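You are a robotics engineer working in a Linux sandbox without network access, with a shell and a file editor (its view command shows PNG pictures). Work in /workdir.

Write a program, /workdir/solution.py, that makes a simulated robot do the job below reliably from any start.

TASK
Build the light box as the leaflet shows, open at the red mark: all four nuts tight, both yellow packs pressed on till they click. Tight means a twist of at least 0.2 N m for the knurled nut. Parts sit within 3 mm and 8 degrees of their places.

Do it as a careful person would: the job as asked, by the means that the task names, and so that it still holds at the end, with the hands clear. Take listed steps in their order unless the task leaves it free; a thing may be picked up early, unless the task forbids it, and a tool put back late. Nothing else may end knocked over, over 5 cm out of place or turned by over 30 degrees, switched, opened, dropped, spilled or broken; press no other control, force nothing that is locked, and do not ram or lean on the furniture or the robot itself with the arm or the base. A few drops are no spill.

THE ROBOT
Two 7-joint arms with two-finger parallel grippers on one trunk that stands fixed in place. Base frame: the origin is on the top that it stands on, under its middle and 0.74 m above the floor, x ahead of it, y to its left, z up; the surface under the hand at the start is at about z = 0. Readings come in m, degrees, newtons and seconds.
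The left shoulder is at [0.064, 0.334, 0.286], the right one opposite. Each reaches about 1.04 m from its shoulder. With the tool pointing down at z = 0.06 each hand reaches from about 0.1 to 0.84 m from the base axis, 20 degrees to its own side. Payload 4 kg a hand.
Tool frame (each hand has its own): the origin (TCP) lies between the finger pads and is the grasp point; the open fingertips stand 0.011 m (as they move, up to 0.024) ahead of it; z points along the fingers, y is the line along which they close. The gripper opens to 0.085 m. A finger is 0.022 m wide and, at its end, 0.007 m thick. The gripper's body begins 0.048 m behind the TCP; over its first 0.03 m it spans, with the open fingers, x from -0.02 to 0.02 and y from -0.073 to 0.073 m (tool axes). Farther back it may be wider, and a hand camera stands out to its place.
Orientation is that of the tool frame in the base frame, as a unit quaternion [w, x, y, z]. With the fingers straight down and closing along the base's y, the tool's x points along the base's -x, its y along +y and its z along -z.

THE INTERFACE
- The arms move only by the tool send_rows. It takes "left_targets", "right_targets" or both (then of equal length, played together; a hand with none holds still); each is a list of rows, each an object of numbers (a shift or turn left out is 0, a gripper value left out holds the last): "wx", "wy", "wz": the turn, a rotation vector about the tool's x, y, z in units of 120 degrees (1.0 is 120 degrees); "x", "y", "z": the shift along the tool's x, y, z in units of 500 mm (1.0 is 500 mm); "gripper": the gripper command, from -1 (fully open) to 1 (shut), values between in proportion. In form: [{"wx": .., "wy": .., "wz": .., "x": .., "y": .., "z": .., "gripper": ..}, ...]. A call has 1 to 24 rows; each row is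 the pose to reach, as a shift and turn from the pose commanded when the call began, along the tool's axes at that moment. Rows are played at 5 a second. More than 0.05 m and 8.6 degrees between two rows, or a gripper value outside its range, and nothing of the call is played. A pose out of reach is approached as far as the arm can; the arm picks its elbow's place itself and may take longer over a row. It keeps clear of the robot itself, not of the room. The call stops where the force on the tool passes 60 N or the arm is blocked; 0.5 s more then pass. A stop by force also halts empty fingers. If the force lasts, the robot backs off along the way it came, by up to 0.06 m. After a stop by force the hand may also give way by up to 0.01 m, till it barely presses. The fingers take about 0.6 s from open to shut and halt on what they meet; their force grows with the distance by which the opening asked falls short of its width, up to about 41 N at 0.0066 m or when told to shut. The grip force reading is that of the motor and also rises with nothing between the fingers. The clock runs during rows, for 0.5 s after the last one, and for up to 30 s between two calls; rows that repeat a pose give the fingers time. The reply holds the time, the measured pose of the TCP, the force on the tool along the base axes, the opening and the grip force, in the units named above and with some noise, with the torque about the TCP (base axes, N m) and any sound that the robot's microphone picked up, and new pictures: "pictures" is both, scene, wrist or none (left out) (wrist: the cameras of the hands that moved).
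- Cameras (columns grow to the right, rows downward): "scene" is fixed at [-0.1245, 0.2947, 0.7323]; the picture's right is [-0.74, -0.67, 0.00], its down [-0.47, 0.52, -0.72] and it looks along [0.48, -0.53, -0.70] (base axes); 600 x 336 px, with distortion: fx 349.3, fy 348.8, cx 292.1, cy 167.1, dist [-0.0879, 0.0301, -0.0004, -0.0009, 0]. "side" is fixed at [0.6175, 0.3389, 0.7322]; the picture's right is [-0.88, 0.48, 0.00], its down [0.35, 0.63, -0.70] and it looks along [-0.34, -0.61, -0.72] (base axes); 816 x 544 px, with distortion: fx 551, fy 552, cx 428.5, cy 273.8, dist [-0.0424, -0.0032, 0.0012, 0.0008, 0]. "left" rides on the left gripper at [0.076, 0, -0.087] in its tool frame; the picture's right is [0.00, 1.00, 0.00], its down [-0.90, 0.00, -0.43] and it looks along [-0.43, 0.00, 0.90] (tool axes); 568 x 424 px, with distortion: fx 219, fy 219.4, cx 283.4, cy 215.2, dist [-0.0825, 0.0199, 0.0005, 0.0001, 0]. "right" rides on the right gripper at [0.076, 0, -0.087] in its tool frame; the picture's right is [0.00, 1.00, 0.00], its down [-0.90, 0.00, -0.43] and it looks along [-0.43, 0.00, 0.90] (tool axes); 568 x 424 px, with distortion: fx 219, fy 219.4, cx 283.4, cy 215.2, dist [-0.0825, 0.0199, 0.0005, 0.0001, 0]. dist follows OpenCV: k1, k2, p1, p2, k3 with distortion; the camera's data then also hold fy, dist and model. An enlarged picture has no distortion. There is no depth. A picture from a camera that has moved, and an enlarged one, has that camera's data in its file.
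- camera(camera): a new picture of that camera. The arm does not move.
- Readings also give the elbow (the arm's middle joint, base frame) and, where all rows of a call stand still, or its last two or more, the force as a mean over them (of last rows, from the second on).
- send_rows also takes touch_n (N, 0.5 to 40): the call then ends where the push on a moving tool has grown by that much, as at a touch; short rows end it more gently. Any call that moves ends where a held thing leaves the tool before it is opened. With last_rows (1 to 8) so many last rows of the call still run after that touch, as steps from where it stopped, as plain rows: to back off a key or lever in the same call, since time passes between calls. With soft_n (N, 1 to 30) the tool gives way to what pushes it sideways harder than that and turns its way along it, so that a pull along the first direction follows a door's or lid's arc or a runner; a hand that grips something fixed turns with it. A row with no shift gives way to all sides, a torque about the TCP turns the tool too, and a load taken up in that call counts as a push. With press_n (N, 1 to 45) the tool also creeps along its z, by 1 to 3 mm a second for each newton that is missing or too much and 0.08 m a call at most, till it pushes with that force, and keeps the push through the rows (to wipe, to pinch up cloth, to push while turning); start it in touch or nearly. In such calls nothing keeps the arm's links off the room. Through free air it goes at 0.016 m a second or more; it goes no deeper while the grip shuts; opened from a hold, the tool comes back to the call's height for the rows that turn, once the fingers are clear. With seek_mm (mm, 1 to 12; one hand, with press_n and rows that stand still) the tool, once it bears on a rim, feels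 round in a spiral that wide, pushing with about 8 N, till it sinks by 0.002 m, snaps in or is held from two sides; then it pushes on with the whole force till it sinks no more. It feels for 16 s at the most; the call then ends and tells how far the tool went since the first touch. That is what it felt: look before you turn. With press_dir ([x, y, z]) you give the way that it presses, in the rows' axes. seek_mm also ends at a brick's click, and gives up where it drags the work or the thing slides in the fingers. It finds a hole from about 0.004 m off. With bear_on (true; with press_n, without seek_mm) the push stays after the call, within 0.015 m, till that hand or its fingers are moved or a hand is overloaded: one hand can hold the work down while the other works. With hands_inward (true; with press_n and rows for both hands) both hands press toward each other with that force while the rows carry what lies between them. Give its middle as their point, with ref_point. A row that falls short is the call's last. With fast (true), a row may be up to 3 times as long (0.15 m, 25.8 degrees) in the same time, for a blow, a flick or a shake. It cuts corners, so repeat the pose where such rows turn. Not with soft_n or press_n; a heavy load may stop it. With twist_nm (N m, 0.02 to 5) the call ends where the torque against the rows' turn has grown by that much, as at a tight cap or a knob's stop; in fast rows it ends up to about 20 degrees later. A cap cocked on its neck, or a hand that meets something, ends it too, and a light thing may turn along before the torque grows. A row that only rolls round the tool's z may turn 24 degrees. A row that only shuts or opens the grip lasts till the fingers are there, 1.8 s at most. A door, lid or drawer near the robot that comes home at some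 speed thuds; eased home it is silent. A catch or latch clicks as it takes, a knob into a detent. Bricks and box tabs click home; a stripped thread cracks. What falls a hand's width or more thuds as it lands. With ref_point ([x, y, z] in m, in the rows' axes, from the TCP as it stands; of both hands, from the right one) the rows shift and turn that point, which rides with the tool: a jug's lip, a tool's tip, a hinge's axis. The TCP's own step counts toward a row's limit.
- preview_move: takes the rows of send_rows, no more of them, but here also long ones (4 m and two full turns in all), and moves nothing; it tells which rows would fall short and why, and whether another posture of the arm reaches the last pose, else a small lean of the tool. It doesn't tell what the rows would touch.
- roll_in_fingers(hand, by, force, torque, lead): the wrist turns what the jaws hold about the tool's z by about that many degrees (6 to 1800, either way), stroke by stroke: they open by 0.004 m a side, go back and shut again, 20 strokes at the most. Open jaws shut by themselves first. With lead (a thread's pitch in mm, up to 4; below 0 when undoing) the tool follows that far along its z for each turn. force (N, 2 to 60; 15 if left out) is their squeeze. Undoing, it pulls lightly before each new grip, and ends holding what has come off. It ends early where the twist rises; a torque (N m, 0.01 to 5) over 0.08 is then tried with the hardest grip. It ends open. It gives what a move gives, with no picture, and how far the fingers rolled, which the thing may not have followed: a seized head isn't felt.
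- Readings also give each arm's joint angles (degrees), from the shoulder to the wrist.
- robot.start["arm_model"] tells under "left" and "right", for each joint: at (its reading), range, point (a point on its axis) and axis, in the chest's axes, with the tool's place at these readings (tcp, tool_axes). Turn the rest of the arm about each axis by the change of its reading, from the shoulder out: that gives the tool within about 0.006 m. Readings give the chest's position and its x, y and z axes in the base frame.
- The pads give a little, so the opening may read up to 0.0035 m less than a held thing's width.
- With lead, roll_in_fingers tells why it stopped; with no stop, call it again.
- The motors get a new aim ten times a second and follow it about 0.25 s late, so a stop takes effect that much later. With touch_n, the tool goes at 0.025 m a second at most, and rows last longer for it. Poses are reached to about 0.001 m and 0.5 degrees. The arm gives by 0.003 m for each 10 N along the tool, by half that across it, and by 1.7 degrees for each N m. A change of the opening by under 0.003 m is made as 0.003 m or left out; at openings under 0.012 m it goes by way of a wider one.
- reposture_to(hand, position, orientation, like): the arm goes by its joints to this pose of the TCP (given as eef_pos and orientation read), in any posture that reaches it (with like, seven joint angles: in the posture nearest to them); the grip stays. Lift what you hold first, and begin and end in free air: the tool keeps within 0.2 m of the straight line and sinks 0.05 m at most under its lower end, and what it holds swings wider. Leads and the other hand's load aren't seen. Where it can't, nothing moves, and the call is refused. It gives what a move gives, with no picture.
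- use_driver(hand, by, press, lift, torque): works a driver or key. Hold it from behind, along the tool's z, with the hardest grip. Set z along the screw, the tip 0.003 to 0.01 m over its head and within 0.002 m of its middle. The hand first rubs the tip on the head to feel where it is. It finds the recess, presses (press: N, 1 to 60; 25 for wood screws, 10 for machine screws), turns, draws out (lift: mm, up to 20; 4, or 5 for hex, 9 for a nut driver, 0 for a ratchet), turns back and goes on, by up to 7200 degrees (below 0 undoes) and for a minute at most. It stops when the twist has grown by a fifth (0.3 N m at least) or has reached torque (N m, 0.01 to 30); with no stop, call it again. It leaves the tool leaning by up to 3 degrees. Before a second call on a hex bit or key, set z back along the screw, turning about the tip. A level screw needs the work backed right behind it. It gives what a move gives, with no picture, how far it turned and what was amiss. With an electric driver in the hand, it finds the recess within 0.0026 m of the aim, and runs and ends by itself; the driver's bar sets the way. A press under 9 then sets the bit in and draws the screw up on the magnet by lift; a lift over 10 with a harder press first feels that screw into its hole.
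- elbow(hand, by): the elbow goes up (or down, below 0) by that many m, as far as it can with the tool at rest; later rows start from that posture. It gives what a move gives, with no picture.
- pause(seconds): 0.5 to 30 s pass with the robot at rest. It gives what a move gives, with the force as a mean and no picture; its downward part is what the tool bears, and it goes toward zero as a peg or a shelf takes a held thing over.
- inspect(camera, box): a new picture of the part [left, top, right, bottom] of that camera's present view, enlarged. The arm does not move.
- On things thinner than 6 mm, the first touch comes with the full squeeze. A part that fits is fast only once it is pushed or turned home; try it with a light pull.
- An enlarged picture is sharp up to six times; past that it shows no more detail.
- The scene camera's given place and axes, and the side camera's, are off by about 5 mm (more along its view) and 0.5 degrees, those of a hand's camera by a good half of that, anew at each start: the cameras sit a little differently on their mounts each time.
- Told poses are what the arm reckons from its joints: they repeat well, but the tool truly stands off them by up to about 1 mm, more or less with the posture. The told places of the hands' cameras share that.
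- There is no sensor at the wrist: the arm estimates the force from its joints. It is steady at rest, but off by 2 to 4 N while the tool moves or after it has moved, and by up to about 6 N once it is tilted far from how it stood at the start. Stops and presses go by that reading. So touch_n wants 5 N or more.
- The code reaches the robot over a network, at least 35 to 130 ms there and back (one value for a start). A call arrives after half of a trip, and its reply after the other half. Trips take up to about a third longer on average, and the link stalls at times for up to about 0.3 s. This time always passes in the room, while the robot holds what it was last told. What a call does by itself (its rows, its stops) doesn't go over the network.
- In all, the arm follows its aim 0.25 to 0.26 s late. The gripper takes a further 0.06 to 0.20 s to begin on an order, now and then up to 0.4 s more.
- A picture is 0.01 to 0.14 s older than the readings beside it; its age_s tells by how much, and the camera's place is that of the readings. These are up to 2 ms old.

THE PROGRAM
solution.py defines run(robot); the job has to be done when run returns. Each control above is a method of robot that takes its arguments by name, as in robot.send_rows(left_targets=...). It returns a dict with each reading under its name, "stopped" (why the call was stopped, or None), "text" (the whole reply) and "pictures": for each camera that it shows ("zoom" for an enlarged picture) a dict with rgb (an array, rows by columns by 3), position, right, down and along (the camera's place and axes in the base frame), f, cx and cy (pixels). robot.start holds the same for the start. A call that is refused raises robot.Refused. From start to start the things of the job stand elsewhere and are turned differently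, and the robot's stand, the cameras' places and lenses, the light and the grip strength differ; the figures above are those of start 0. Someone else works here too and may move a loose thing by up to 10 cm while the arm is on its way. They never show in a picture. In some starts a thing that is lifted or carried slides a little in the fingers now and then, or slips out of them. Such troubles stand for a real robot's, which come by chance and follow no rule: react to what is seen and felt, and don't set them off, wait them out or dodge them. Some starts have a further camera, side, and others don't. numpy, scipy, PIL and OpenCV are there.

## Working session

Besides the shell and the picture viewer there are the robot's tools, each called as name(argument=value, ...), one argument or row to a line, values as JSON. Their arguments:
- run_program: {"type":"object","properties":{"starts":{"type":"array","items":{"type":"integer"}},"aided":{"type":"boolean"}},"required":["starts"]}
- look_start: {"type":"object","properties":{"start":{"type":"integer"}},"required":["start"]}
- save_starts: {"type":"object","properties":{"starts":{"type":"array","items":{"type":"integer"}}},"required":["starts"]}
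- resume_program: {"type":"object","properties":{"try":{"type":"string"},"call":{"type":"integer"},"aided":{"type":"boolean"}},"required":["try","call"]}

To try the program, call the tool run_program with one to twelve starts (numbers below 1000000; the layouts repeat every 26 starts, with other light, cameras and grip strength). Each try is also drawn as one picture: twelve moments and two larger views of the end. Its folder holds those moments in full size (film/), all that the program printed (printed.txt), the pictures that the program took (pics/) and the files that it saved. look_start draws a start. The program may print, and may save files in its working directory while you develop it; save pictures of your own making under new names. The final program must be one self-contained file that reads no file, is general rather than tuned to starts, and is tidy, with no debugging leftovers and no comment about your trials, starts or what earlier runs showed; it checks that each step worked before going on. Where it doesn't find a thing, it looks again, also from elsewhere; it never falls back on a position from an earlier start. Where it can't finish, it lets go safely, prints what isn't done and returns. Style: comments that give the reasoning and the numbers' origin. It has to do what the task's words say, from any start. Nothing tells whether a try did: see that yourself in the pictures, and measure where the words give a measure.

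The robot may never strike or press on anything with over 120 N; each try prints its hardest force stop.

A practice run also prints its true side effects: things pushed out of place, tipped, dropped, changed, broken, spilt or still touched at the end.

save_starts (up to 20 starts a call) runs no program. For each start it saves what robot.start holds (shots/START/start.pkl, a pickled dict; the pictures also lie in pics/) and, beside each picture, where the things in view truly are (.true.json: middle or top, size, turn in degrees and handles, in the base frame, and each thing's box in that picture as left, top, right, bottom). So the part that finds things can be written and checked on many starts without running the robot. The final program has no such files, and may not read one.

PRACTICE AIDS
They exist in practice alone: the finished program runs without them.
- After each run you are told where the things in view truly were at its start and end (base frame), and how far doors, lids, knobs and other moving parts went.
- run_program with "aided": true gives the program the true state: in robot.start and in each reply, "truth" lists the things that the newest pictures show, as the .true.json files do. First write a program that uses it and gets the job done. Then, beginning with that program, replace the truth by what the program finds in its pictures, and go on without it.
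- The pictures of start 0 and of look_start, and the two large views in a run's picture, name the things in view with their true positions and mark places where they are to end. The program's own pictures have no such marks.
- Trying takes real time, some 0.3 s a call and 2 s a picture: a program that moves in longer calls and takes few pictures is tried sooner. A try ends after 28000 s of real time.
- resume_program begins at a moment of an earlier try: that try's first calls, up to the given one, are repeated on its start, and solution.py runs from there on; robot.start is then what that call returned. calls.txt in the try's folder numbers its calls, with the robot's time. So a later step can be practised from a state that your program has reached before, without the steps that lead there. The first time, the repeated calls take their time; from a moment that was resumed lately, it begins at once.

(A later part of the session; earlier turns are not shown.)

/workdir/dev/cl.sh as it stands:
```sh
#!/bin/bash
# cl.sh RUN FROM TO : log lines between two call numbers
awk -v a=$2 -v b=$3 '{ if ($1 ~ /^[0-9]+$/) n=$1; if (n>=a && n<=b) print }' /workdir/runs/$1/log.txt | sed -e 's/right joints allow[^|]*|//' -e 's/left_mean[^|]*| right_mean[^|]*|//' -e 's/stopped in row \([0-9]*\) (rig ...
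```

run_program(
  starts=[1,3,5,7,9,11,13,14,17,18,24,15],
  aided=true,
)

```text
start 1: the program ran to its end; ended at 2701 s after 914 calls; force stops 0; side effects: none; picture: runs/041_start1/film.png
truly, at the start (base frame, m): light box base middle [0.414, -0.236, 0.078], turned -87.0 degrees; grooved post middle [0.472, -0.42, 0.065], turned -90.0 degrees; grooved post middle [0.472, -0.49, 0.065], turned -90.0 degrees; grooved post middle [0.408, -0.42, 0.065], turned -90.0 degrees; grooved post middle [0.408, -0.49, 0.065], turned -90.0 degrees; diffuser panel middle [0.416, 0.013, 0.059], turned -86.0 degrees; diffuser panel middle [0.456, 0.015, 0.059], turned -86.0 degrees; backdrop panel middle [0.496, 0.018, 0.059], turned -86.0 degrees; sample puck middle [0.598, -0.515, 0.012], turned -166.0 degrees; top rail middle [0.253, 0.055, 0.016], turned -90.0 degrees; light bar middle [0.212, -0.214, 0.02], turned -69.0 degrees; top rail middle [0.309, 0.054, 0.016], turned -90.0 degrees; light bar middle [0.263, -0.195, 0.02], turned -69.0 degrees; knurled nut middle [0.143, -0.374, 0.008], turned 174.0 degrees; knurled nut middle [0.196, -0.423, 0.008], turned -49.0 degrees; knurled nut middle [0.255, -0.363, 0.008], turned -104.0 degrees
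truly, at the end (base frame, m): light box base middle [0.413, -0.237, 0.078], turned -87.0 degrees; grooved post middle [0.344, -0.15, 0.069], turned -87.0 degrees; grooved post middle [0.483, -0.323, 0.069], turned -87.0 degrees; grooved post middle [0.353, -0.33, 0.069], turned -87.0 degrees; grooved post middle [0.474, -0.143, 0.069], turned -87.0 degrees; diffuser panel middle [0.41, -0.146, 0.068], turned -177.0 degrees; diffuser panel middle [0.418, -0.327, 0.068], turned -177.0 degrees; backdrop panel middle [0.479, -0.234, 0.068], turned -87.0 degrees; sample puck middle [0.414, -0.237, 0.02], turned -88.0 degrees; top rail middle [0.418, -0.327, 0.128], turned -177.0 degrees; light bar middle [0.479, -0.234, 0.14], turned -87.0 degrees; top rail middle [0.409, -0.147, 0.128], turned -177.0 degrees; light bar middle [0.349, -0.24, 0.14], turned -87.0 degrees; knurled nut middle [0.474, -0.143, 0.152], turned -92.0 degrees; knurled nut middle [0.353, -0.33, 0.152], turned -132.0 degrees; knurled nut middle [0.344, -0.15, 0.152], turned -1.0 degrees
left 0 calls 912 t 2700.6 events 20

start 3: the program ran to its end; ended at 2081 s after 698 calls; force stops 0; side effects: none; picture: runs/041_start3/film.png
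truly, at the start (base frame, m): light box base middle [0.42, -0.216, 0.078], turned 90.0 degrees; grooved post middle [0.488, -0.448, 0.065], turned -95.0 degrees; grooved post middle [0.482, -0.518, 0.065], turned -95.0 degrees; grooved post middle [0.424, -0.442, 0.065], turned -95.0 degrees; grooved post middle [0.418, -0.512, 0.065], turned -95.0 degrees; diffuser panel middle [0.403, 0.031, 0.059], turned -102.0 degrees; diffuser panel middle [0.442, 0.022, 0.059], turned -102.0 degrees; backdrop panel middle [0.481, 0.014, 0.059], turned -102.0 degrees; sample puck middle [0.28, -0.591, 0.012], turned 50.0 degrees; top rail middle [0.218, 0.016, 0.016], turned -129.0 degrees; light bar middle [0.243, -0.234, 0.02], turned -86.0 degrees; top rail middle [0.261, -0.02, 0.016], turned -129.0 degrees; light bar middle [0.145, -0.285, 0.008], turned 88.0 degrees; knurled nut middle [0.257, -0.495, 0.008], turned 3.0 degrees; knurled nut middle [0.433, -0.37, 0.008], turned -154.0 degrees; knurled nut middle [0.258, -0.395, 0.008], turned -167.0 degrees
truly, at the end (base frame, m): light box base middle [0.42, -0.216, 0.078], turned 90.0 degrees; grooved post middle [0.485, -0.307, 0.069], turned -90.0 degrees; grooved post middle [0.355, -0.126, 0.069], turned -90.0 degrees; grooved post middle [0.485, -0.126, 0.069], turned -90.0 degrees; grooved post middle [0.355, -0.306, 0.069], turned -91.0 degrees; diffuser panel middle [0.42, -0.307, 0.068], turned 180.0 degrees; diffuser panel middle [0.419, -0.126, 0.068], turned 180.0 degrees; backdrop panel middle [0.355, -0.216, 0.068], turned -90.0 degrees; sample puck middle [0.42, -0.217, 0.02], turned 3.0 degrees; top rail middle [0.421, -0.127, 0.128], turned -180.0 degrees; light bar middle [0.486, -0.216, 0.14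], turned -90.0 degrees; top rail middle [0.42, -0.308, 0.128], turned -180.0 degrees; light bar middle [0.355, -0.217, 0.14], turned 90.0 degrees; knurled nut middle [0.355, -0.307, 0.152], turned -143.0 degrees; knurled nut middle [0.485, -0.306, 0.152], turned 118.0 degrees; knurled nut middle [0.355, -0.127, 0.152], turned -36.0 degrees
left 0 calls 696 t 2081.3 events 10

start 5: the program ran to its end; ended at 3172 s after 1101 calls; force stops 0; side effects: none; picture: runs/041_start5/film.png
truly, at the start (base frame, m): light box base middle [0.427, -0.018, 0.078], turned -88.0 degrees; grooved post middle [0.476, -0.183, 0.065], turned -90.0 degrees; grooved post middle [0.477, -0.253, 0.065], turned -90.0 degrees; grooved post middle [0.412, -0.184, 0.065], turned -90.0 degrees; grooved post middle [0.413, -0.254, 0.065], turned -90.0 degrees; diffuser panel middle [0.413, 0.227, 0.059], turned -98.0 degrees; diffuser panel middle [0.453, 0.222, 0.059], turned -98.0 degrees; backdrop panel middle [0.492, 0.217, 0.059], turned -98.0 degrees; sample puck middle [0.404, -0.333, 0.012], turned -99.0 degrees; top rail middle [0.21, 0.194, 0.016], turned -79.0 degrees; light bar middle [0.218, -0.017, 0.02], turned -92.0 degrees; top rail middle [0.265, 0.205, 0.016], turned -79.0 degrees; light bar middle [0.272, -0.019, 0.02], turned -92.0 degrees; knurled nut middle [0.104, -0.197, 0.008], turned 103.0 degrees; knurled nut middle [0.292, -0.371, 0.008], turned 7.0 degrees; knurled nut middle [0.295, -0.207, 0.008], turned -95.0 degrees
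truly, at the end (base frame, m): light box base middle [0.427, -0.018, 0.078], turned -89.0 degrees; grooved post middle [0.364, -0.109, 0.069], turned -89.0 degrees; grooved post middle [0.494, -0.107, 0.069], turned 1.0 degrees; grooved post middle [0.49, 0.073, 0.069], turned 2.0 degrees; grooved post middle [0.36, 0.07, 0.069], turned 1.0 degrees; diffuser panel middle [0.425, 0.072, 0.068], turned -179.0 degrees; diffuser panel middle [0.429, -0.108, 0.068], turned -179.0 degrees; backdrop panel middle [0.492, -0.018, 0.068], turned -89.0 degrees; sample puck middle [0.426, -0.018, 0.02], turned 150.0 degrees; top rail middle [0.429, -0.108, 0.128], turned -179.0 degrees; light bar middle [0.492, -0.017, 0.14], turned -89.0 degrees; top rail middle [0.426, 0.072, 0.128], turned -179.0 degrees; light bar middle [0.362, -0.019, 0.14], turned -89.0 degrees; knurled nut middle [0.49, 0.073, 0.152], turned 132.0 degrees; knurled nut middle [0.364, -0.109, 0.152], turned 28.0 degrees; knurled nut middle [0.36, 0.071, 0.152], turned -54.0 degrees
left 0 calls 1099 t 3172.0 events 61

start 7: the program ran to its end; ended at 2062 s after 673 calls; force stops 0; side effects: none; picture: runs/041_start7/film.png
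truly, at the start (base frame, m): light box base middle [0.422, -0.125, 0.078], turned -82.0 degrees; grooved post middle [0.488, -0.314, 0.065], turned -98.0 degrees; grooved post middle [0.479, -0.383, 0.065], turned -98.0 degrees; grooved post middle [0.425, -0.305, 0.065], turned -98.0 degrees; grooved post middle [0.415, -0.375, 0.065], turned -98.0 degrees; diffuser panel middle [0.388, 0.134, 0.059], turned -85.0 degrees; diffuser panel middle [0.428, 0.138, 0.059], turned -85.0 degrees; backdrop panel middle [0.468, 0.141, 0.059], turned -85.0 degrees; sample puck middle [0.458, -0.495, 0.012], turned 122.0 degrees; top rail middle [0.23, 0.076, 0.016], turned -95.0 degrees; light bar middle [0.162, -0.037, 0.008], turned -92.0 degrees; top rail middle [0.286, 0.071, 0.016], turned -95.0 degrees; light bar middle [0.294, -0.128, 0.02], turned -90.0 degrees; knurled nut middle [0.206, -0.298, 0.008], turned -73.0 degrees; knurled nut middle [0.216, -0.354, 0.008], turned -138.0 degrees; knurled nut middle [0.174, -0.178, 0.008], turned -139.0 degrees
truly, at the end (base frame, m): light box base middle [0.422, -0.125, 0.078], turned -82.0 degrees; grooved post middle [0.498, -0.205, 0.069], turned -82.0 degrees; grooved post middle [0.345, -0.044, 0.069], turned -82.0 degrees; grooved post middle [0.475, -0.027, 0.069], turned -82.0 degrees; grooved post middle [0.369, -0.222, 0.069], turned -83.0 degrees; diffuser panel middle [0.41, -0.035, 0.068], turned -173.0 degrees; diffuser panel middle [0.435, -0.214, 0.068], turned -173.0 degrees; backdrop panel middle [0.487, -0.116, 0.068], turned -82.0 degrees; sample puck middle [0.422, -0.125, 0.02], turned 113.0 degrees; top rail middle [0.41, -0.035, 0.128], turned -173.0 degrees; light bar middle [0.487, -0.117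, 0.14], turned -82.0 degrees; top rail middle [0.434, -0.214, 0.128], turned -173.0 degrees; light bar middle [0.358, -0.134, 0.14], turned -83.0 degrees; knurled nut middle [0.474, -0.027, 0.152], turned -58.0 degrees; knurled nut middle [0.369, -0.223, 0.152], turned -48.0 degrees; knurled nut middle [0.498, -0.205, 0.152], turned -113.0 degrees
left 0 calls 671 t 2062.0 events 17

start 9: the program ran to its end; ended at 2656 s after 847 calls; force stops 0; side effects: none; picture: runs/041_start9/film.png
truly, at the start (base frame, m): light box base middle [0.415, -0.042, 0.078], turned -90.0 degrees; grooved post middle [0.471, -0.183, 0.065], turned -86.0 degrees; grooved post middle [0.476, -0.253, 0.065], turned -86.0 degrees; grooved post middle [0.407, -0.188, 0.065], turned -86.0 degrees; grooved post middle [0.413, -0.258, 0.065], turned -86.0 degrees; diffuser panel middle [0.378, 0.231, 0.059], turned -100.0 degrees; diffuser panel middle [0.417, 0.224, 0.059], turned -100.0 degrees; backdrop panel middle [0.456, 0.217, 0.059], turned -100.0 degrees; sample puck middle [0.507, -0.387, 0.012], turned -165.0 degrees; top rail middle [0.19, 0.212, 0.016], turned -92.0 degrees; light bar middle [0.238, -0.005, 0.02], turned -94.0 degrees; top rail middle [0.246, 0.21, 0.016], turned -92.0 degrees; light bar middle [0.292, -0.008, 0.02], turned -94.0 degrees; knurled nut middle [0.19, -0.179, 0.008], turned -151.0 degrees; knurled nut middle [0.077, -0.117, 0.008], turned 176.0 degrees; knurled nut middle [0.271, -0.219, 0.008], turned -174.0 degrees
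truly, at the end (base frame, m): light box base middle [0.416, -0.042, 0.078], turned -90.0 degrees; grooved post middle [0.482, 0.048, 0.069], turned 90.0 degrees; grooved post middle [0.351, 0.049, 0.069], turned -1.0 degrees; grooved post middle [0.48, -0.133, 0.069], turned -1.0 degrees; grooved post middle [0.35, -0.131, 0.069], turned -90.0 degrees; diffuser panel middle [0.417, 0.049, 0.068], turned 180.0 degrees; diffuser panel middle [0.415, -0.132, 0.068], turned 179.0 degrees; backdrop panel middle [0.481, -0.043, 0.068], turned -90.0 degrees; sample puck middle [0.415, -0.042, 0.02], turned 166.0 degrees; top rail middle [0.416, 0.048, 0.128], turned 179.0 degrees; light bar middle [0.48, -0.043, 0.14], turned -91.0 degrees; top rail middle [0.396, -0.177, 0.128], turned 135.0 degrees; light bar middle [0.35, -0.041, 0.14], turned -91.0 degrees; knurled nut middle [0.35, -0.132, 0.152], turned -133.0 degrees; knurled nut middle [0.481, 0.048, 0.152], turned -102.0 degrees; knurled nut middle [0.351, 0.048, 0.152], turned -125.0 degrees
left 0 calls 845 t 2655.8 events 28

start 11: the program ran to its end; ended at 2025 s after 636 calls; force stops 0; side effects: none; picture: runs/041_start11/film.png
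truly, at the start (base frame, m): light box base middle [0.418, -0.223, 0.078], turned -91.0 degrees; grooved post middle [0.499, -0.382, 0.065], turned -98.0 degrees; grooved post middle [0.489, -0.451, 0.065], turned -98.0 degrees; grooved post middle [0.436, -0.373, 0.065], turned -98.0 degrees; grooved post middle [0.426, -0.442, 0.065], turned -98.0 degrees; diffuser panel middle [0.416, 0.029, 0.059], turned -88.0 degrees; diffuser panel middle [0.456, 0.031, 0.059], turned -88.0 degrees; backdrop panel middle [0.496, 0.033, 0.059], turned -88.0 degrees; sample puck middle [0.17, -0.356, 0.012], turned 94.0 degrees; top rail middle [0.269, 0.048, 0.016], turned -84.0 degrees; light bar middle [0.244, -0.205, 0.02], turned -87.0 degrees; top rail middle [0.325, 0.055, 0.016], turned -84.0 degrees; light bar middle [0.297, -0.202, 0.02], turned -87.0 degrees; knurled nut middle [0.323, -0.545, 0.008], turned -94.0 degrees; knurled nut middle [0.089, -0.468, 0.008], turned 24.0 degrees; knurled nut middle [0.254, -0.385, 0.008], turned -71.0 degrees
truly, at the end (base frame, m): light box base middle [0.417, -0.223, 0.078], turned -91.0 degrees; grooved post middle [0.483, -0.134, 0.069], turned 89.0 degrees; grooved post middle [0.351, -0.313, 0.069], turned -90.0 degrees; grooved post middle [0.353, -0.133, 0.069], turned -91.0 degrees; grooved post middle [0.481, -0.314, 0.069], turned -90.0 degrees; diffuser panel middle [0.418, -0.133, 0.068], turned 179.0 degrees; diffuser panel middle [0.416, -0.314, 0.068], turned 179.0 degrees; backdrop panel middle [0.482, -0.224, 0.068], turned -91.0 degrees; sample puck middle [0.418, -0.223, 0.02], turned -161.0 degrees; top rail middle [0.418, -0.134, 0.128], turned 179.0 degrees; light bar middle [0.353, -0.223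, 0.14], turned -91.0 degrees; top rail middle [0.416, -0.313, 0.128], turned 180.0 degrees; light bar middle [0.483, -0.225, 0.14], turned -91.0 degrees; knurled nut middle [0.351, -0.313, 0.152], turned -2.0 degrees; knurled nut middle [0.483, -0.134, 0.152], turned 62.0 degrees; knurled nut middle [0.481, -0.314, 0.152], turned 5.0 degrees
left 0 calls 634 t 2024.6 events 9

start 13: the program ran to its end; ended at 983 s after 484 calls; force stops 0; side effects: none; picture: runs/041_start13/film.png
truly, at the start (base frame, m): light box base middle [0.42, -0.22, 0.078], turned -77.0 degrees; grooved post middle [0.483, -0.427, 0.065], turned -100.0 degrees; grooved post middle [0.47, -0.496, 0.065], turned -100.0 degrees; grooved post middle [0.42, -0.415, 0.065], turned -100.0 degrees; grooved post middle [0.407, -0.484, 0.065], turned -100.0 degrees; diffuser panel middle [0.416, 0.037, 0.059], turned -87.0 degrees; diffuser panel middle [0.456, 0.04, 0.059], turned -87.0 degrees; backdrop panel middle [0.495, 0.042, 0.059], turned -87.0 degrees; sample puck middle [0.137, -0.193, 0.012], turned 98.0 degrees; top rail middle [0.155, -0.049, 0.016], turned -67.0 degrees; light bar middle [0.23, -0.23, 0.02], turned -90.0 degrees; top rail middle [0.207, -0.027, 0.016], turned -67.0 degrees; light bar middle [0.162, -0.387, 0.008], turned -85.0 degrees; knurled nut middle [0.23, -0.427, 0.008], turned -79.0 degrees; knurled nut middle [0.225, -0.544, 0.008], turned 121.0 degrees; knurled nut middle [0.285, -0.384, 0.008], turned -39.0 degrees
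truly, at the end (base frame, m): light box base middle [0.421, -0.22, 0.078], turned -77.0 degrees; grooved post middle [0.337, -0.148, 0.069], turned -78.0 degrees; grooved post middle [0.504, -0.293, 0.069], turned -78.0 degrees; grooved post middle [0.378, -0.323, 0.069], turned -77.0 degrees; grooved post middle [0.464, -0.118, 0.069], turned -76.0 degrees; diffuser panel middle [0.4, -0.133, 0.068], turned -167.0 degrees; diffuser panel middle [0.441, -0.308, 0.068], turned -166.0 degrees; backdrop panel middle [0.485, -0.205, 0.068], turned 103.0 degrees; sample puck middle [0.421, -0.221, 0.02], turned -104.0 degrees; top rail middle [0.157, -0.047, 0.018], turned -69.0 degrees; light bar middle [0.23, -0.23, 0.02], turned -90.0 degrees; top rail middle [0.442, -0.308, 0.128], turned -167.0 degrees; light bar middle [0.162, -0.387, 0.008], turned -85.0 degrees; knurled nut middle [0.23, -0.427, 0.008], turned -79.0 degrees; knurled nut middle [0.225, -0.544, 0.008], turned 121.0 degrees; knurled nut middle [0.285, -0.384, 0.008], turned -39.0 degrees
left 9 calls 482 t 982.3 events 25

start 14: the program ran to its end; ended at 1116 s after 464 calls; force stops 0; side effects: none; picture: runs/041_start14/film.png
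truly, at the start (base frame, m): light box base middle [0.414, -0.224, 0.078], turned -99.0 degrees; grooved post middle [0.491, -0.418, 0.065], turned -109.0 degrees; grooved post middle [0.469, -0.485, 0.065], turned -109.0 degrees; grooved post middle [0.431, -0.398, 0.065], turned -109.0 degrees; grooved post middle [0.408, -0.464, 0.065], turned -109.0 degrees; diffuser panel middle [0.363, 0.022, 0.059], turned -87.0 degrees; diffuser panel middle [0.403, 0.024, 0.059], turned -87.0 degrees; backdrop panel middle [0.443, 0.026, 0.059], turned -87.0 degrees; sample puck middle [0.328, -0.558, 0.012], turned 108.0 degrees; top rail middle [0.201, -0.001, 0.016], turned -87.0 degrees; light bar middle [0.16, -0.255, 0.008], turned -89.0 degrees; top rail middle [0.257, 0.002, 0.016], turned -87.0 degrees; light bar middle [0.275, -0.218, 0.02], turned -90.0 degrees; knurled nut middle [0.228, -0.374, 0.008], turned -18.0 degrees; knurled nut middle [0.253, -0.564, 0.008], turned 64.0 degrees; knurled nut middle [0.285, -0.384, 0.008], turned -115.0 degrees
truly, at the end (base frame, m): light box base middle [0.414, -0.224, 0.078], turned -99.0 degrees; grooved post middle [0.465, -0.323, 0.069], turned -101.0 degrees; grooved post middle [0.336, -0.303, 0.069], turned -99.0 degrees; grooved post middle [0.493, -0.145, 0.069], turned -97.0 degrees; grooved post middle [0.364, -0.125, 0.069], turned -99.0 degrees; diffuser panel middle [0.428, -0.135, 0.068], turned 171.0 degrees; diffuser panel middle [0.401, -0.314, 0.068], turned 171.0 degrees; backdrop panel middle [0.48, -0.234, 0.068], turned -99.0 degrees; sample puck middle [0.415, -0.224, 0.02], turned 129.0 degrees; top rail middle [0.381, -0.219, 0.026], turned 91.0 degrees; light bar middle [0.16, -0.255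, 0.008], turned -89.0 degrees; top rail middle [0.401, -0.313, 0.128], turned 171.0 degrees; light bar middle [0.275, -0.218, 0.02], turned -90.0 degrees; knurled nut middle [0.228, -0.374, 0.008], turned -18.0 degrees; knurled nut middle [0.253, -0.564, 0.008], turned 64.0 degrees; knurled nut middle [0.285, -0.384, 0.008], turned -115.0 degrees
left 9 calls 462 t 1116.2 events 23

start 17: the program ran to its end; ended at 2347 s after 790 calls; force stops 0; side effects: none; picture: runs/041_start17/film.png
truly, at the start (base frame, m): light box base middle [0.44, -0.058, 0.078], turned -90.0 degrees; grooved post middle [0.487, -0.213, 0.065], turned -92.0 degrees; grooved post middle [0.485, -0.283, 0.065], turned -92.0 degrees; grooved post middle [0.423, -0.211, 0.065], turned -92.0 degrees; grooved post middle [0.421, -0.281, 0.065], turned -92.0 degrees; diffuser panel middle [0.388, 0.195, 0.059], turned -74.0 degrees; diffuser panel middle [0.427, 0.206, 0.059], turned -74.0 degrees; backdrop panel middle [0.465, 0.217, 0.059], turned -74.0 degrees; sample puck middle [0.491, -0.355, 0.012], turned 163.0 degrees; top rail middle [0.236, 0.186, 0.016], turned -111.0 degrees; light bar middle [0.216, -0.046, 0.02], turned -89.0 degrees; top rail middle [0.288, 0.166, 0.016], turned -111.0 degrees; light bar middle [0.161, -0.008, 0.008], turned -93.0 degrees; knurled nut middle [0.282, -0.161, 0.008], turned -91.0 degrees; knurled nut middle [0.192, -0.223, 0.008], turned -78.0 degrees; knurled nut middle [0.371, -0.278, 0.008], turned 7.0 degrees
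truly, at the end (base frame, m): light box base middle [0.441, -0.058, 0.078], turned -90.0 degrees; grooved post middle [0.506, -0.147, 0.069], turned -90.0 degrees; grooved post middle [0.375, 0.032, 0.069], turned 1.0 degrees; grooved post middle [0.505, 0.033, 0.069], turned 90.0 degrees; grooved post middle [0.376, -0.148, 0.069], turned -90.0 degrees; diffuser panel middle [0.44, 0.033, 0.068], turned -180.0 degrees; diffuser panel middle [0.442, -0.147, 0.068], turned -180.0 degrees; backdrop panel middle [0.506, -0.057, 0.068], turned -89.0 degrees; sample puck middle [0.441, -0.058, 0.02], turned 133.0 degrees; top rail middle [0.442, -0.148, 0.128], turned -180.0 degrees; light bar middle [0.506, -0.057, 0.14], turned -90.0 degrees; top rail middle [0.441, 0.032, 0.128], turned -180.0 degrees; light bar middle [0.376, -0.057, 0.14], turned -90.0 degrees; knurled nut middle [0.376, -0.148, 0.152], turned -102.0 degrees; knurled nut middle [0.506, -0.148, 0.152], turned -60.0 degrees; knurled nut middle [0.375, 0.032, 0.152], turned 58.0 degrees
left 0 calls 788 t 2346.9 events 11

start 18: the program ran to its end; ended at 2553 s after 921 calls; force stops 0; side effects: none; picture: runs/041_start18/film.png
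truly, at the start (base frame, m): light box base middle [0.419, -0.02, 0.078], turned -99.0 degrees; grooved post middle [0.503, -0.195, 0.065], turned -89.0 degrees; grooved post middle [0.504, -0.265, 0.065], turned -89.0 degrees; grooved post middle [0.439, -0.196, 0.065], turned -89.0 degrees; grooved post middle [0.44, -0.266, 0.065], turned -89.0 degrees; diffuser panel middle [0.365, 0.23, 0.059], turned -89.0 degrees; diffuser panel middle [0.405, 0.231, 0.059], turned -89.0 degrees; backdrop panel middle [0.445, 0.232, 0.059], turned -89.0 degrees; sample puck middle [0.424, -0.355, 0.012], turned -35.0 degrees; top rail middle [0.159, 0.202, 0.016], turned -110.0 degrees; light bar middle [0.186, -0.017, 0.02], turned -103.0 degrees; top rail middle [0.211, 0.183, 0.016], turned -110.0 degrees; light bar middle [0.238, -0.03, 0.02], turned -103.0 degrees; knurled nut middle [0.135, -0.174, 0.008], turned -123.0 degrees; knurled nut middle [0.242, -0.185, 0.008], turned -53.0 degrees; knurled nut middle [0.341, -0.273, 0.008], turned -73.0 degrees
truly, at the end (base frame, m): light box base middle [0.419, -0.02, 0.078], turned -99.0 degrees; grooved post middle [0.498, 0.058, 0.069], turned -98.0 degrees; grooved post middle [0.37, 0.079, 0.069], turned -10.0 degrees; grooved post middle [0.469, -0.12, 0.069], turned 169.0 degrees; grooved post middle [0.341, -0.098, 0.069], turned -10.0 degrees; diffuser panel middle [0.434, 0.069, 0.068], turned 171.0 degrees; diffuser panel middle [0.405, -0.11, 0.068], turned 171.0 degrees; backdrop panel middle [0.485, -0.031, 0.068], turned 81.0 degrees; sample puck middle [0.42, -0.02, 0.02], turned -133.0 degrees; top rail middle [0.434, 0.069, 0.128], turned 170.0 degrees; light bar middle [0.356, -0.009, 0.14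], turned -99.0 degrees; top rail middle [0.405, -0.11, 0.128], turned 171.0 degrees; light bar middle [0.484, -0.031, 0.14], turned -99.0 degrees; knurled nut middle [0.498, 0.058, 0.152], turned -129.0 degrees; knurled nut middle [0.341, -0.098, 0.152], turned -15.0 degrees; knurled nut middle [0.37, 0.079, 0.152], turned -34.0 degrees
left 0 calls 919 t 2552.6 events 20

start 24: the program ran to its end; ended at 2014 s after 662 calls; force stops 0; side effects: none; picture: runs/041_start24/film.png
truly, at the start (base frame, m): light box base middle [0.414, -0.325, 0.078], turned -96.0 degrees; grooved post middle [0.475, -0.53, 0.065], turned -95.0 degrees; grooved post middle [0.469, -0.6, 0.065], turned -95.0 degrees; grooved post middle [0.411, -0.525, 0.065], turned -95.0 degrees; grooved post middle [0.405, -0.594, 0.065], turned -95.0 degrees; diffuser panel middle [0.376, -0.094, 0.059], turned -88.0 degrees; diffuser panel middle [0.416, -0.092, 0.059], turned -88.0 degrees; backdrop panel middle [0.456, -0.091, 0.059], turned -88.0 degrees; sample puck middle [0.43, -0.672, 0.012], turned -143.0 degrees; top rail middle [0.253, -0.108, 0.016], turned -78.0 degrees; light bar middle [0.156, -0.151, 0.008], turned -106.0 degrees; top rail middle [0.307, -0.097, 0.016], turned -78.0 degrees; light bar middle [0.156, -0.532, 0.008], turned -173.0 degrees; knurled nut middle [0.306, -0.567, 0.008], turned 42.0 degrees; knurled nut middle [0.224, -0.65, 0.008], turned 129.0 degrees; knurled nut middle [0.182, -0.44, 0.008], turned -95.0 degrees
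truly, at the end (base frame, m): light box base middle [0.414, -0.325, 0.078], turned -96.0 degrees; grooved post middle [0.359, -0.229, 0.069], turned -96.0 degrees; grooved post middle [0.469, -0.422, 0.069], turned -96.0 degrees; grooved post middle [0.34, -0.407, 0.069], turned -96.0 degrees; grooved post middle [0.489, -0.242, 0.069], turned -6.0 degrees; diffuser panel middle [0.424, -0.235, 0.068], turned 174.0 degrees; diffuser panel middle [0.405, -0.415, 0.068], turned 174.0 degrees; backdrop panel middle [0.479, -0.332, 0.068], turned -96.0 degrees; sample puck middle [0.414, -0.325, 0.02], turned -134.0 degrees; top rail middle [0.423, -0.235, 0.128], turned 174.0 degrees; light bar middle [0.479, -0.332, 0.14], turned -96.0 degrees; top rail middle [0.405, -0.415, 0.128], turned 174.0 degrees; light bar middle [0.35, -0.318, 0.14], turned -96.0 degrees; knurled nut middle [0.359, -0.228, 0.152], turned 147.0 degrees; knurled nut middle [0.34, -0.407, 0.152], turned 24.0 degrees; knurled nut middle [0.469, -0.421, 0.152], turned -172.0 degrees
left 0 calls 660 t 2014.1 events 10

start 15: the program ran to its end; ended at 2642 s after 959 calls; force stops 0; side effects: none; picture: runs/041_start15/film.png
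truly, at the start (base frame, m): light box base middle [0.411, -0.05, 0.078], turned -95.0 degrees; grooved post middle [0.471, -0.205, 0.065], turned -80.0 degrees; grooved post middle [0.484, -0.274, 0.065], turned -80.0 degrees; grooved post middle [0.408, -0.217, 0.065], turned -80.0 degrees; grooved post middle [0.421, -0.286, 0.065], turned -80.0 degrees; diffuser panel middle [0.393, 0.245, 0.059], turned -79.0 degrees; diffuser panel middle [0.432, 0.252, 0.059], turned -79.0 degrees; backdrop panel middle [0.471, 0.26, 0.059], turned -79.0 degrees; sample puck middle [0.15, -0.122, 0.012], turned -171.0 degrees; top rail middle [0.188, 0.192, 0.016], turned -105.0 degrees; light bar middle [0.218, -0.068, 0.02], turned -89.0 degrees; top rail middle [0.242, 0.177, 0.016], turned -105.0 degrees; light bar middle [0.272, -0.068, 0.02], turned -89.0 degrees; knurled nut middle [0.077, -0.105, 0.008], turned 71.0 degrees; knurled nut middle [0.076, -0.224, 0.008], turned 47.0 degrees; knurled nut middle [0.263, -0.222, 0.008], turned 85.0 degrees
truly, at the end (base frame, m): light box base middle [0.411, -0.049, 0.078], turned -95.0 degrees; grooved post middle [0.485, 0.035, 0.069], turned -96.0 degrees; grooved post middle [0.468, -0.145, 0.069], turned -95.0 degrees; grooved post middle [0.338, -0.133, 0.069], turned -95.0 degrees; grooved post middle [0.355, 0.047, 0.069], turned -4.0 degrees; diffuser panel middle [0.42, 0.041, 0.068], turned 174.0 degrees; diffuser panel middle [0.402, -0.139, 0.068], turned 174.0 degrees; backdrop panel middle [0.477, -0.056, 0.068], turned -95.0 degrees; sample puck middle [0.411, -0.05, 0.02], turned 160.0 degrees; top rail middle [0.402, -0.139, 0.128], turned 175.0 degrees; light bar middle [0.346, -0.043, 0.14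], turned -96.0 degrees; top rail middle [0.42, 0.041, 0.128], turned 175.0 degrees; light bar middle [0.476, -0.055, 0.14], turned -96.0 degrees; knurled nut middle [0.484, 0.034, 0.152], turned -37.0 degrees; knurled nut middle [0.467, -0.145, 0.152], turned 46.0 degrees; knurled nut middle [0.338, -0.133, 0.152], turned -176.0 degrees
left 0 calls 957 t 2642.2 events 19
```

```bash
cd /workdir; grep "leant\|blocked" runs/041_*/log.txt | cut -d: -f1 | uniq -c; for s in 9 13 14; do echo == $s; grep -v "^   exam.* q 0\.[0-3]" runs/041_start$s/ev.txt | cut -c1-130 | uniq | head -22; done
```

```text
== 9
119 post: the part slipped out of the jaws
   exam 39 post q 0.94 (479.4 -132.0 68.9) tilt 0 TRUE-EST (0.6 0.0 0.1) tilt 0
153 post: the part slipped out of the jaws
   odd grooved post tilt 38 [0.536, 0.025, 0.052]
   exam 111 post/1 q 0.43 (538.2 25.7 21.8) tilt 15 TRUE-EST (-2.2 -0.7 30.2) tilt 38
211 post: the fingers met something at the post
   odd grooved post tilt 48 [0.544, 0.024, 0.046]
   exam 134 post/1 q 0.43 (548.0 20.8 20.4) tilt 5 TRUE-EST (-4.0 3.2 25.6) tilt 48
   exam 146 post q 0.95 (170.1 -70.4 55.0) tilt 0 TRUE-EST (-0.1 0.4 -0.0) tilt 0
403 rail: INJECTED box (418.2 37.5 194.8)
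   odd top rail tilt 90 [0.394, -0.084, 0.026]
   exam 196 rail/1 q 0.91 (394.2 -84.6 26.3) tilt 1 TRUE-EST (-0.2 0.6 -0.3) tilt 90
   exam 208 rail q 0.92 (340.3 -335.2 3.9) tilt 1 TRUE-EST (-0.3 0.2 0.1) tilt 180
487 light bar: INJECTED rise (239.3 -4.8 118.2)
   odd top rail tilt 180 [0.416, 0.048, 0.128]
   odd light bar tilt 11 [0.239, -0.007, 0.023]
   odd top rail tilt 20 [0.396, -0.174, 0.116]
   exam 236 light bar q 0.96 (238.9 -6.3 20.8) tilt 10 TRUE-EST (0.1 -0.7 2.2) tilt 11
718 pack: INJECTED rise (326.1 -247.9 73.5)
   odd top rail tilt 180 [0.416, 0.048, 0.128]
   exam 306 pack q 0.67 (317.8 -260.4 10.3) tilt 6 
   exam 323 pack q 0.94 (259.8 -120.2 10.3) tilt 1 
== 13
41 puck: INJECTED box (411.0 -228.2 196.1)
   odd sample puck tilt 90 [0.415, -0.228, 0.033]
   exam 13 puck/1 q 0.79 (416.8 -228.4 33.3) tilt 1 TRUE-EST (-1.8 0.4 -0.3) tilt 90
   exam 25 puck q 0.81 (275.3 5.0 12.2) tilt 0 TRUE-EST (-1.3 0.0 -0.2) tilt 0
349 rail: INJECTED rise (156.1 -47.6 60.6)
   odd top rail tilt 12 [0.157, -0.047, 0.018]
   exam 110 rail q 0.83 (157.7 -46.7 20.4) tilt 11 TRUE-EST (-0.7 -0.3 -2.4) tilt 12
369 rail: the hand can't get at the rail
   odd top rail tilt 12 [0.157, -0.047, 0.018]
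383 rail: the hand can't get at the rail
   odd top rail tilt 12 [0.157, -0.047, 0.018]
397 rail: the hand can't get at the rail
   odd top rail tilt 12 [0.157, -0.047, 0.018]
411 rail: the hand can't get at the rail
   odd top rail tilt 12 [0.157, -0.047, 0.018]
425 rail: the hand can't get at the rail
   odd top rail tilt 12 [0.157, -0.047, 0.018]
439 rail: the hand can't get at the rail
   odd top rail tilt 12 [0.157, -0.047, 0.018]
453 rail: the hand can't get at the rail
   odd top rail tilt 12 [0.157, -0.047, 0.018]
467 rail: the hand can't get at the rail
== 14
291 rail: INJECTED box (391.9 -309.6 194.7)
   odd top rail tilt 129 [0.381, -0.219, 0.026]
   exam 81 rail/1 q 0.76 (381.3 -218.3 26.1) tilt 38 TRUE-EST (-0.3 -0.7 -0.1) tilt 129
335 rail: no rail is in sight that the hand can get at
   odd top rail tilt 129 [0.381, -0.219, 0.026]
349 rail: no rail is in sight that the hand can get at
   odd top rail tilt 129 [0.381, -0.219, 0.026]
363 rail: no rail is in sight that the hand can get at
   odd top rail tilt 129 [0.381, -0.219, 0.026]
377 rail: no rail is in sight that the hand can get at
   odd top rail tilt 129 [0.381, -0.219, 0.026]
391 rail: no rail is in sight that the hand can get at
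   odd top rail tilt 129 [0.381, -0.219, 0.026]
405 rail: no rail is in sight that the hand can get at
   odd top rail tilt 129 [0.381, -0.219, 0.026]
419 rail: no rail is in sight that the hand can get at
   odd top rail tilt 129 [0.381, -0.219, 0.026]
433 rail: no rail is in sight that the hand can get at
   odd top rail tilt 129 [0.381, -0.219, 0.026]
447 rail: no rail is in sight that the hand can get at
   odd top rail tilt 129 [0.381, -0.219, 0.026]
461 rail: no rail is in sight that the hand can get at
```

```bash
cd /workdir && dev/cl.sh 041_start9 455 482 150 | grep -v PLAN | sed 's/ t [0-9.]* p / /' | tail -30; grep "FIT.* spot\|SPOT" runs/041_start9/log.txt | paste - - | sed -n '8,13p' | cut -c1-150
```

```text
459 repo 0  390.9 49.6 219.4 F [0.5, 1.0, -1.4] w 24.1 42.3  
  FIT 219 gauge pic 460 q 0.93 n 182 (-0.3 -0.1 0.0 0.0 0.0 0.0)
  FIT 220 gauge pic 460 q 0.95 n 182 (-0.1 -0.1 3.6 -0.0 -0.1 -0.0)
  GAUGE (-0.2 -0.2 0.3 -0.0 0.1 0.1) TRUE-EST (0.4 -0.5 -0.3) tilt 180
  FIT 221 sight pic 461 q 0.84 n 293 (0.2 0.2 0.0 0.0 0.0 -0.2)
  FIT 222 sight pic 462 q 0.92 n 24 (0.3 -1.2 0.0 0.0 0.0 0.0)
463 send 2  416.0 48.2 219.0 F [0.2, 1.4, -2.2] w 24.1 41.4  
464 send 1 touch_n=12 415.6 48.3 200.0 F [1.6, 1.0, -0.8] w 24.1 42.0  
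465 send 2 touch_n=8 415.6 48.3 183.6 F [0.7, 1.0, -2.8] w 24.1 41.8  
466 send 9 touch_n=5 415.5 48.6 174.8 F [-0.1, 0.0, -3.7] w 24.1 41.8  
467 send 10 touch_n=8 415.7 48.6 148.2 F [0.1, 0.2, 3.1] w 24.1 41.8  
LOWER rail True (0.3 0.1 0.1)
468 send 1 grip 0.20 415.7 48.6 148.2 F [0.2, 0.6, -0.3] w 34.0 0.0  
469 send 3  415.6 48.2 176.3 F [-1.2, 2.0, -0.9] w 34.0 0.1  
470 send 3  415.1 48.2 219.5 F [-0.1, 1.2, -2.8] w 34.0 0.0  
  FIT 223 spot pic 471 q 0.97 n 114 (0.8 -0.1 1.8 0.0 0.0 0.0)
SPOT build rail colour 0.29 TRUE-EST (-0.4 -0.7 0.0) tilt 180
CHECKPOINT 471 STEP 10 light bar
TAKE light bar [237.8 -3.8 12.0 86.6°] lean -0 at (0.0 0.0 25.9) turn 0 0
472 send 1 grip 0.20 415.3 48.3 219.0 F [0.0, 1.2, -2.7] w 34.0 0.0  
473 repo 0  238.1 -3.7 218.8 F [0.6, 0.1, -2.1] w 34.0 0.0  
  FIT 224 measure pic 474 q 0.99 n 280 (-0.7 0.2 0.0 0.0 0.0 -0.1)
475 send 1  237.8 -4.6 218.6 F [0.3, 2.2, -1.9] w 34.0 0.1  
476 send 8 touch_n=12 237.9 -4.6 77.7 F [1.4, -0.3, -0.2] w 34.0 0.1  
  FIT 225 measure pic 477 q 0.95 n 280 (0.1 -0.2 0.0 0.0 0.0 0.0)
478 send 3 touch_n=8 237.7 -4.7 52.9 F [-0.2, 2.0, -1.4] w 34.0 0.0  
479 send 4 touch_n=8 237.9 -4.5 37.8 F [0.5, 0.4, -1.9] w 34.0 0.1  
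480 send 1 grip 1.00 237.9 -4.5 37.8 F [0.7, 0.3, -1.5] w 24.1 42.0  
481 send 4  237.9 -4.0 67.9 F [-0.5, 1.0, -1.8] w 24.1 41.8  
482 send 6  237.5 -4.7 143.7 F [0.4, 1.8, -2.3] w 24.1 41.5  
  FIT 189 spot pic 385 q 0.96 n 122 (1.3 -0.9 2.3 0.0 0.0 -0.2)	SPOT build rail colour 0.38 TRUE-EST (-1.0 -0.7 0.0) tilt 0
  FIT 223 spot pic 471 q 0.97 n 114 (0.8 -0.1 1.8 0.0 0.0 0.0)	SPOT build rail colour 0.29 TRUE-EST (-0.4 -0.7 0.0) tilt 180
  FIT 252 spot pic 531 q 0.91 n 212 (-0.1 -0.5 -2.9 0.0 0.0 0.0)	SPOT build light bar colour 0.79 TRUE-EST (-0.4 -0.4 -1.0) tilt 3
  FIT 259 spot pic 555 q 0.92 n 212 (0.6 0.6 2.3 0.0 0.0 0.0)	SPOT build light bar colour 0.58 TRUE-EST (0.8 -0.0 6.0) tilt 3
  FIT 266 spot pic 578 q 0.91 n 114 (0.1 -0.1 -0.3 0.0 0.0 0.0)	SPOT build nut colour 0.42 TRUE-EST (-0.4 -0.6 6.0) tilt 0
  FIT 275 spot pic 615 q 0.84 n 114 (0.5 0.9 -0.6 0.0 0.0 0.0)	SPOT build nut colour 0.35 TRUE-EST (0.9 -0.8 6.0) tilt 0
```

```bash
cd /workdir && dev/cl.sh 041_start9 420 450 150 | grep -v "PLAN\|FIT" | sed 's/ t [0-9.]* p / /' | tail -26;  python - <<'E'
import cv2,numpy as np
ims=[cv2.imread(f'runs/041_start9/fits/{n:03d}.jpg') for n in (196,197,206,221,250,259)]
ims=[cv2.resize(i,(426,318)) for i in ims]
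cv2.imwrite('/tmp/v.png',np.vstack([np.hstack(ims[i:i+3]) for i in (0,3)]))
E
```

```text
CHECKPOINT 424 STEP 9 rail
TAKE rail/1 [394.6 -84.6 14.3 145.4°] lean 18 at (43.5 0.0 35.9) turn 0 0
425 send 1 grip 0.62 463.2 -128.0 224.4 F [0.8, 0.4, -1.2] w 15.9 0.2  
426 repo 0  357.4 -61.2 221.5 F [0.6, 1.5, -1.5] w 15.9 0.1  
428 send 1  358.2 -60.4 221.3 F [0.6, 0.8, -0.9] w 15.9 0.0  
429 send 7 touch_n=12 357.7 -60.7 94.5 F [0.3, 1.6, -1.5] w 15.9 0.0  
431 send 3 touch_n=8 357.9 -59.9 69.8 F [-0.7, 1.6, -0.4] w 15.9 0.1  
432 send 5 touch_n=8 357.6 -60.2 50.6 F [-0.2, 0.1, 0.7] w 15.9 0.1  
433 send 1 grip 1.00 358.2 -58.9 50.7 F [-0.9, 0.8, 0.3] w 8.1 42.0  
434 send 4  357.7 -59.7 81.1 F [-0.6, 2.7, -2.7] w 8.1 41.9  
435 send 11  357.1 -59.6 231.9 F [-0.7, 0.3, -1.8] w 8.1 41.7  
436 repo 0  296.5 -319.1 223.5 F [-1.4, 3.1, -1.0] w 8.1 41.9  
437 send 9 touch_n=12 296.5 -302.5 45.4 F [-1.9, 1.2, -1.3] w 8.1 41.7  
438 send 15 touch_n=6 296.3 -320.0 28.8 F [-2.3, 1.8, 1.1] w 8.1 41.9 TOUCH 15 
439 send 1 grip 0.58 296.3 -319.8 28.3 F [-1.7, 2.3, 2.8] w 18.1 0.1  
440 send 4  296.3 -298.8 49.3 F [-2.2, 0.6, -0.7] w 18.1 0.0  
441 send 11  296.5 -298.9 212.6 F [-1.6, 0.5, -0.5] w 18.1 0.0  
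RELAY rail rail 14 True
442 repo 0  432.9 -263.7 224.8 F [0.1, 0.6, -2.7] w 18.1 0.0  
444 repo 0  312.1 -283.5 224.6 F [1.0, 2.3, -0.7] w 18.1 0.0  
446 repo 0  278.2 -307.4 224.9 F [-0.1, 1.2, -1.2] w 18.1 0.0  
EXAMINE [208, 209, 210] rail q 0.92 (340.0 -330.0 4.0) tilt 0 -> rail q 0.92 (340.3 -335.2 3.9) tilt 1 TRUE-EST (-0.3 0.2 0.1) tilt 180
EXAMINED rail q 0.92 (340.3 -335.2 4.0) tilt 0 TRUE-EST (-0.3 0.2 0.0) tilt 180
TAKE rail [340.3 -335.2 0.0 -1.0°] lean -0 at (0.0 0.0 24.4) turn 0 0
448 send 1 grip 0.20 278.1 -307.3 224.9 F [-0.2, 1.2, -1.2] w 34.0 0.0  
449 repo 0  340.1 -335.3 218.4 F [-0.1, 1.8, -2.3] w 34.0 0.0  
```

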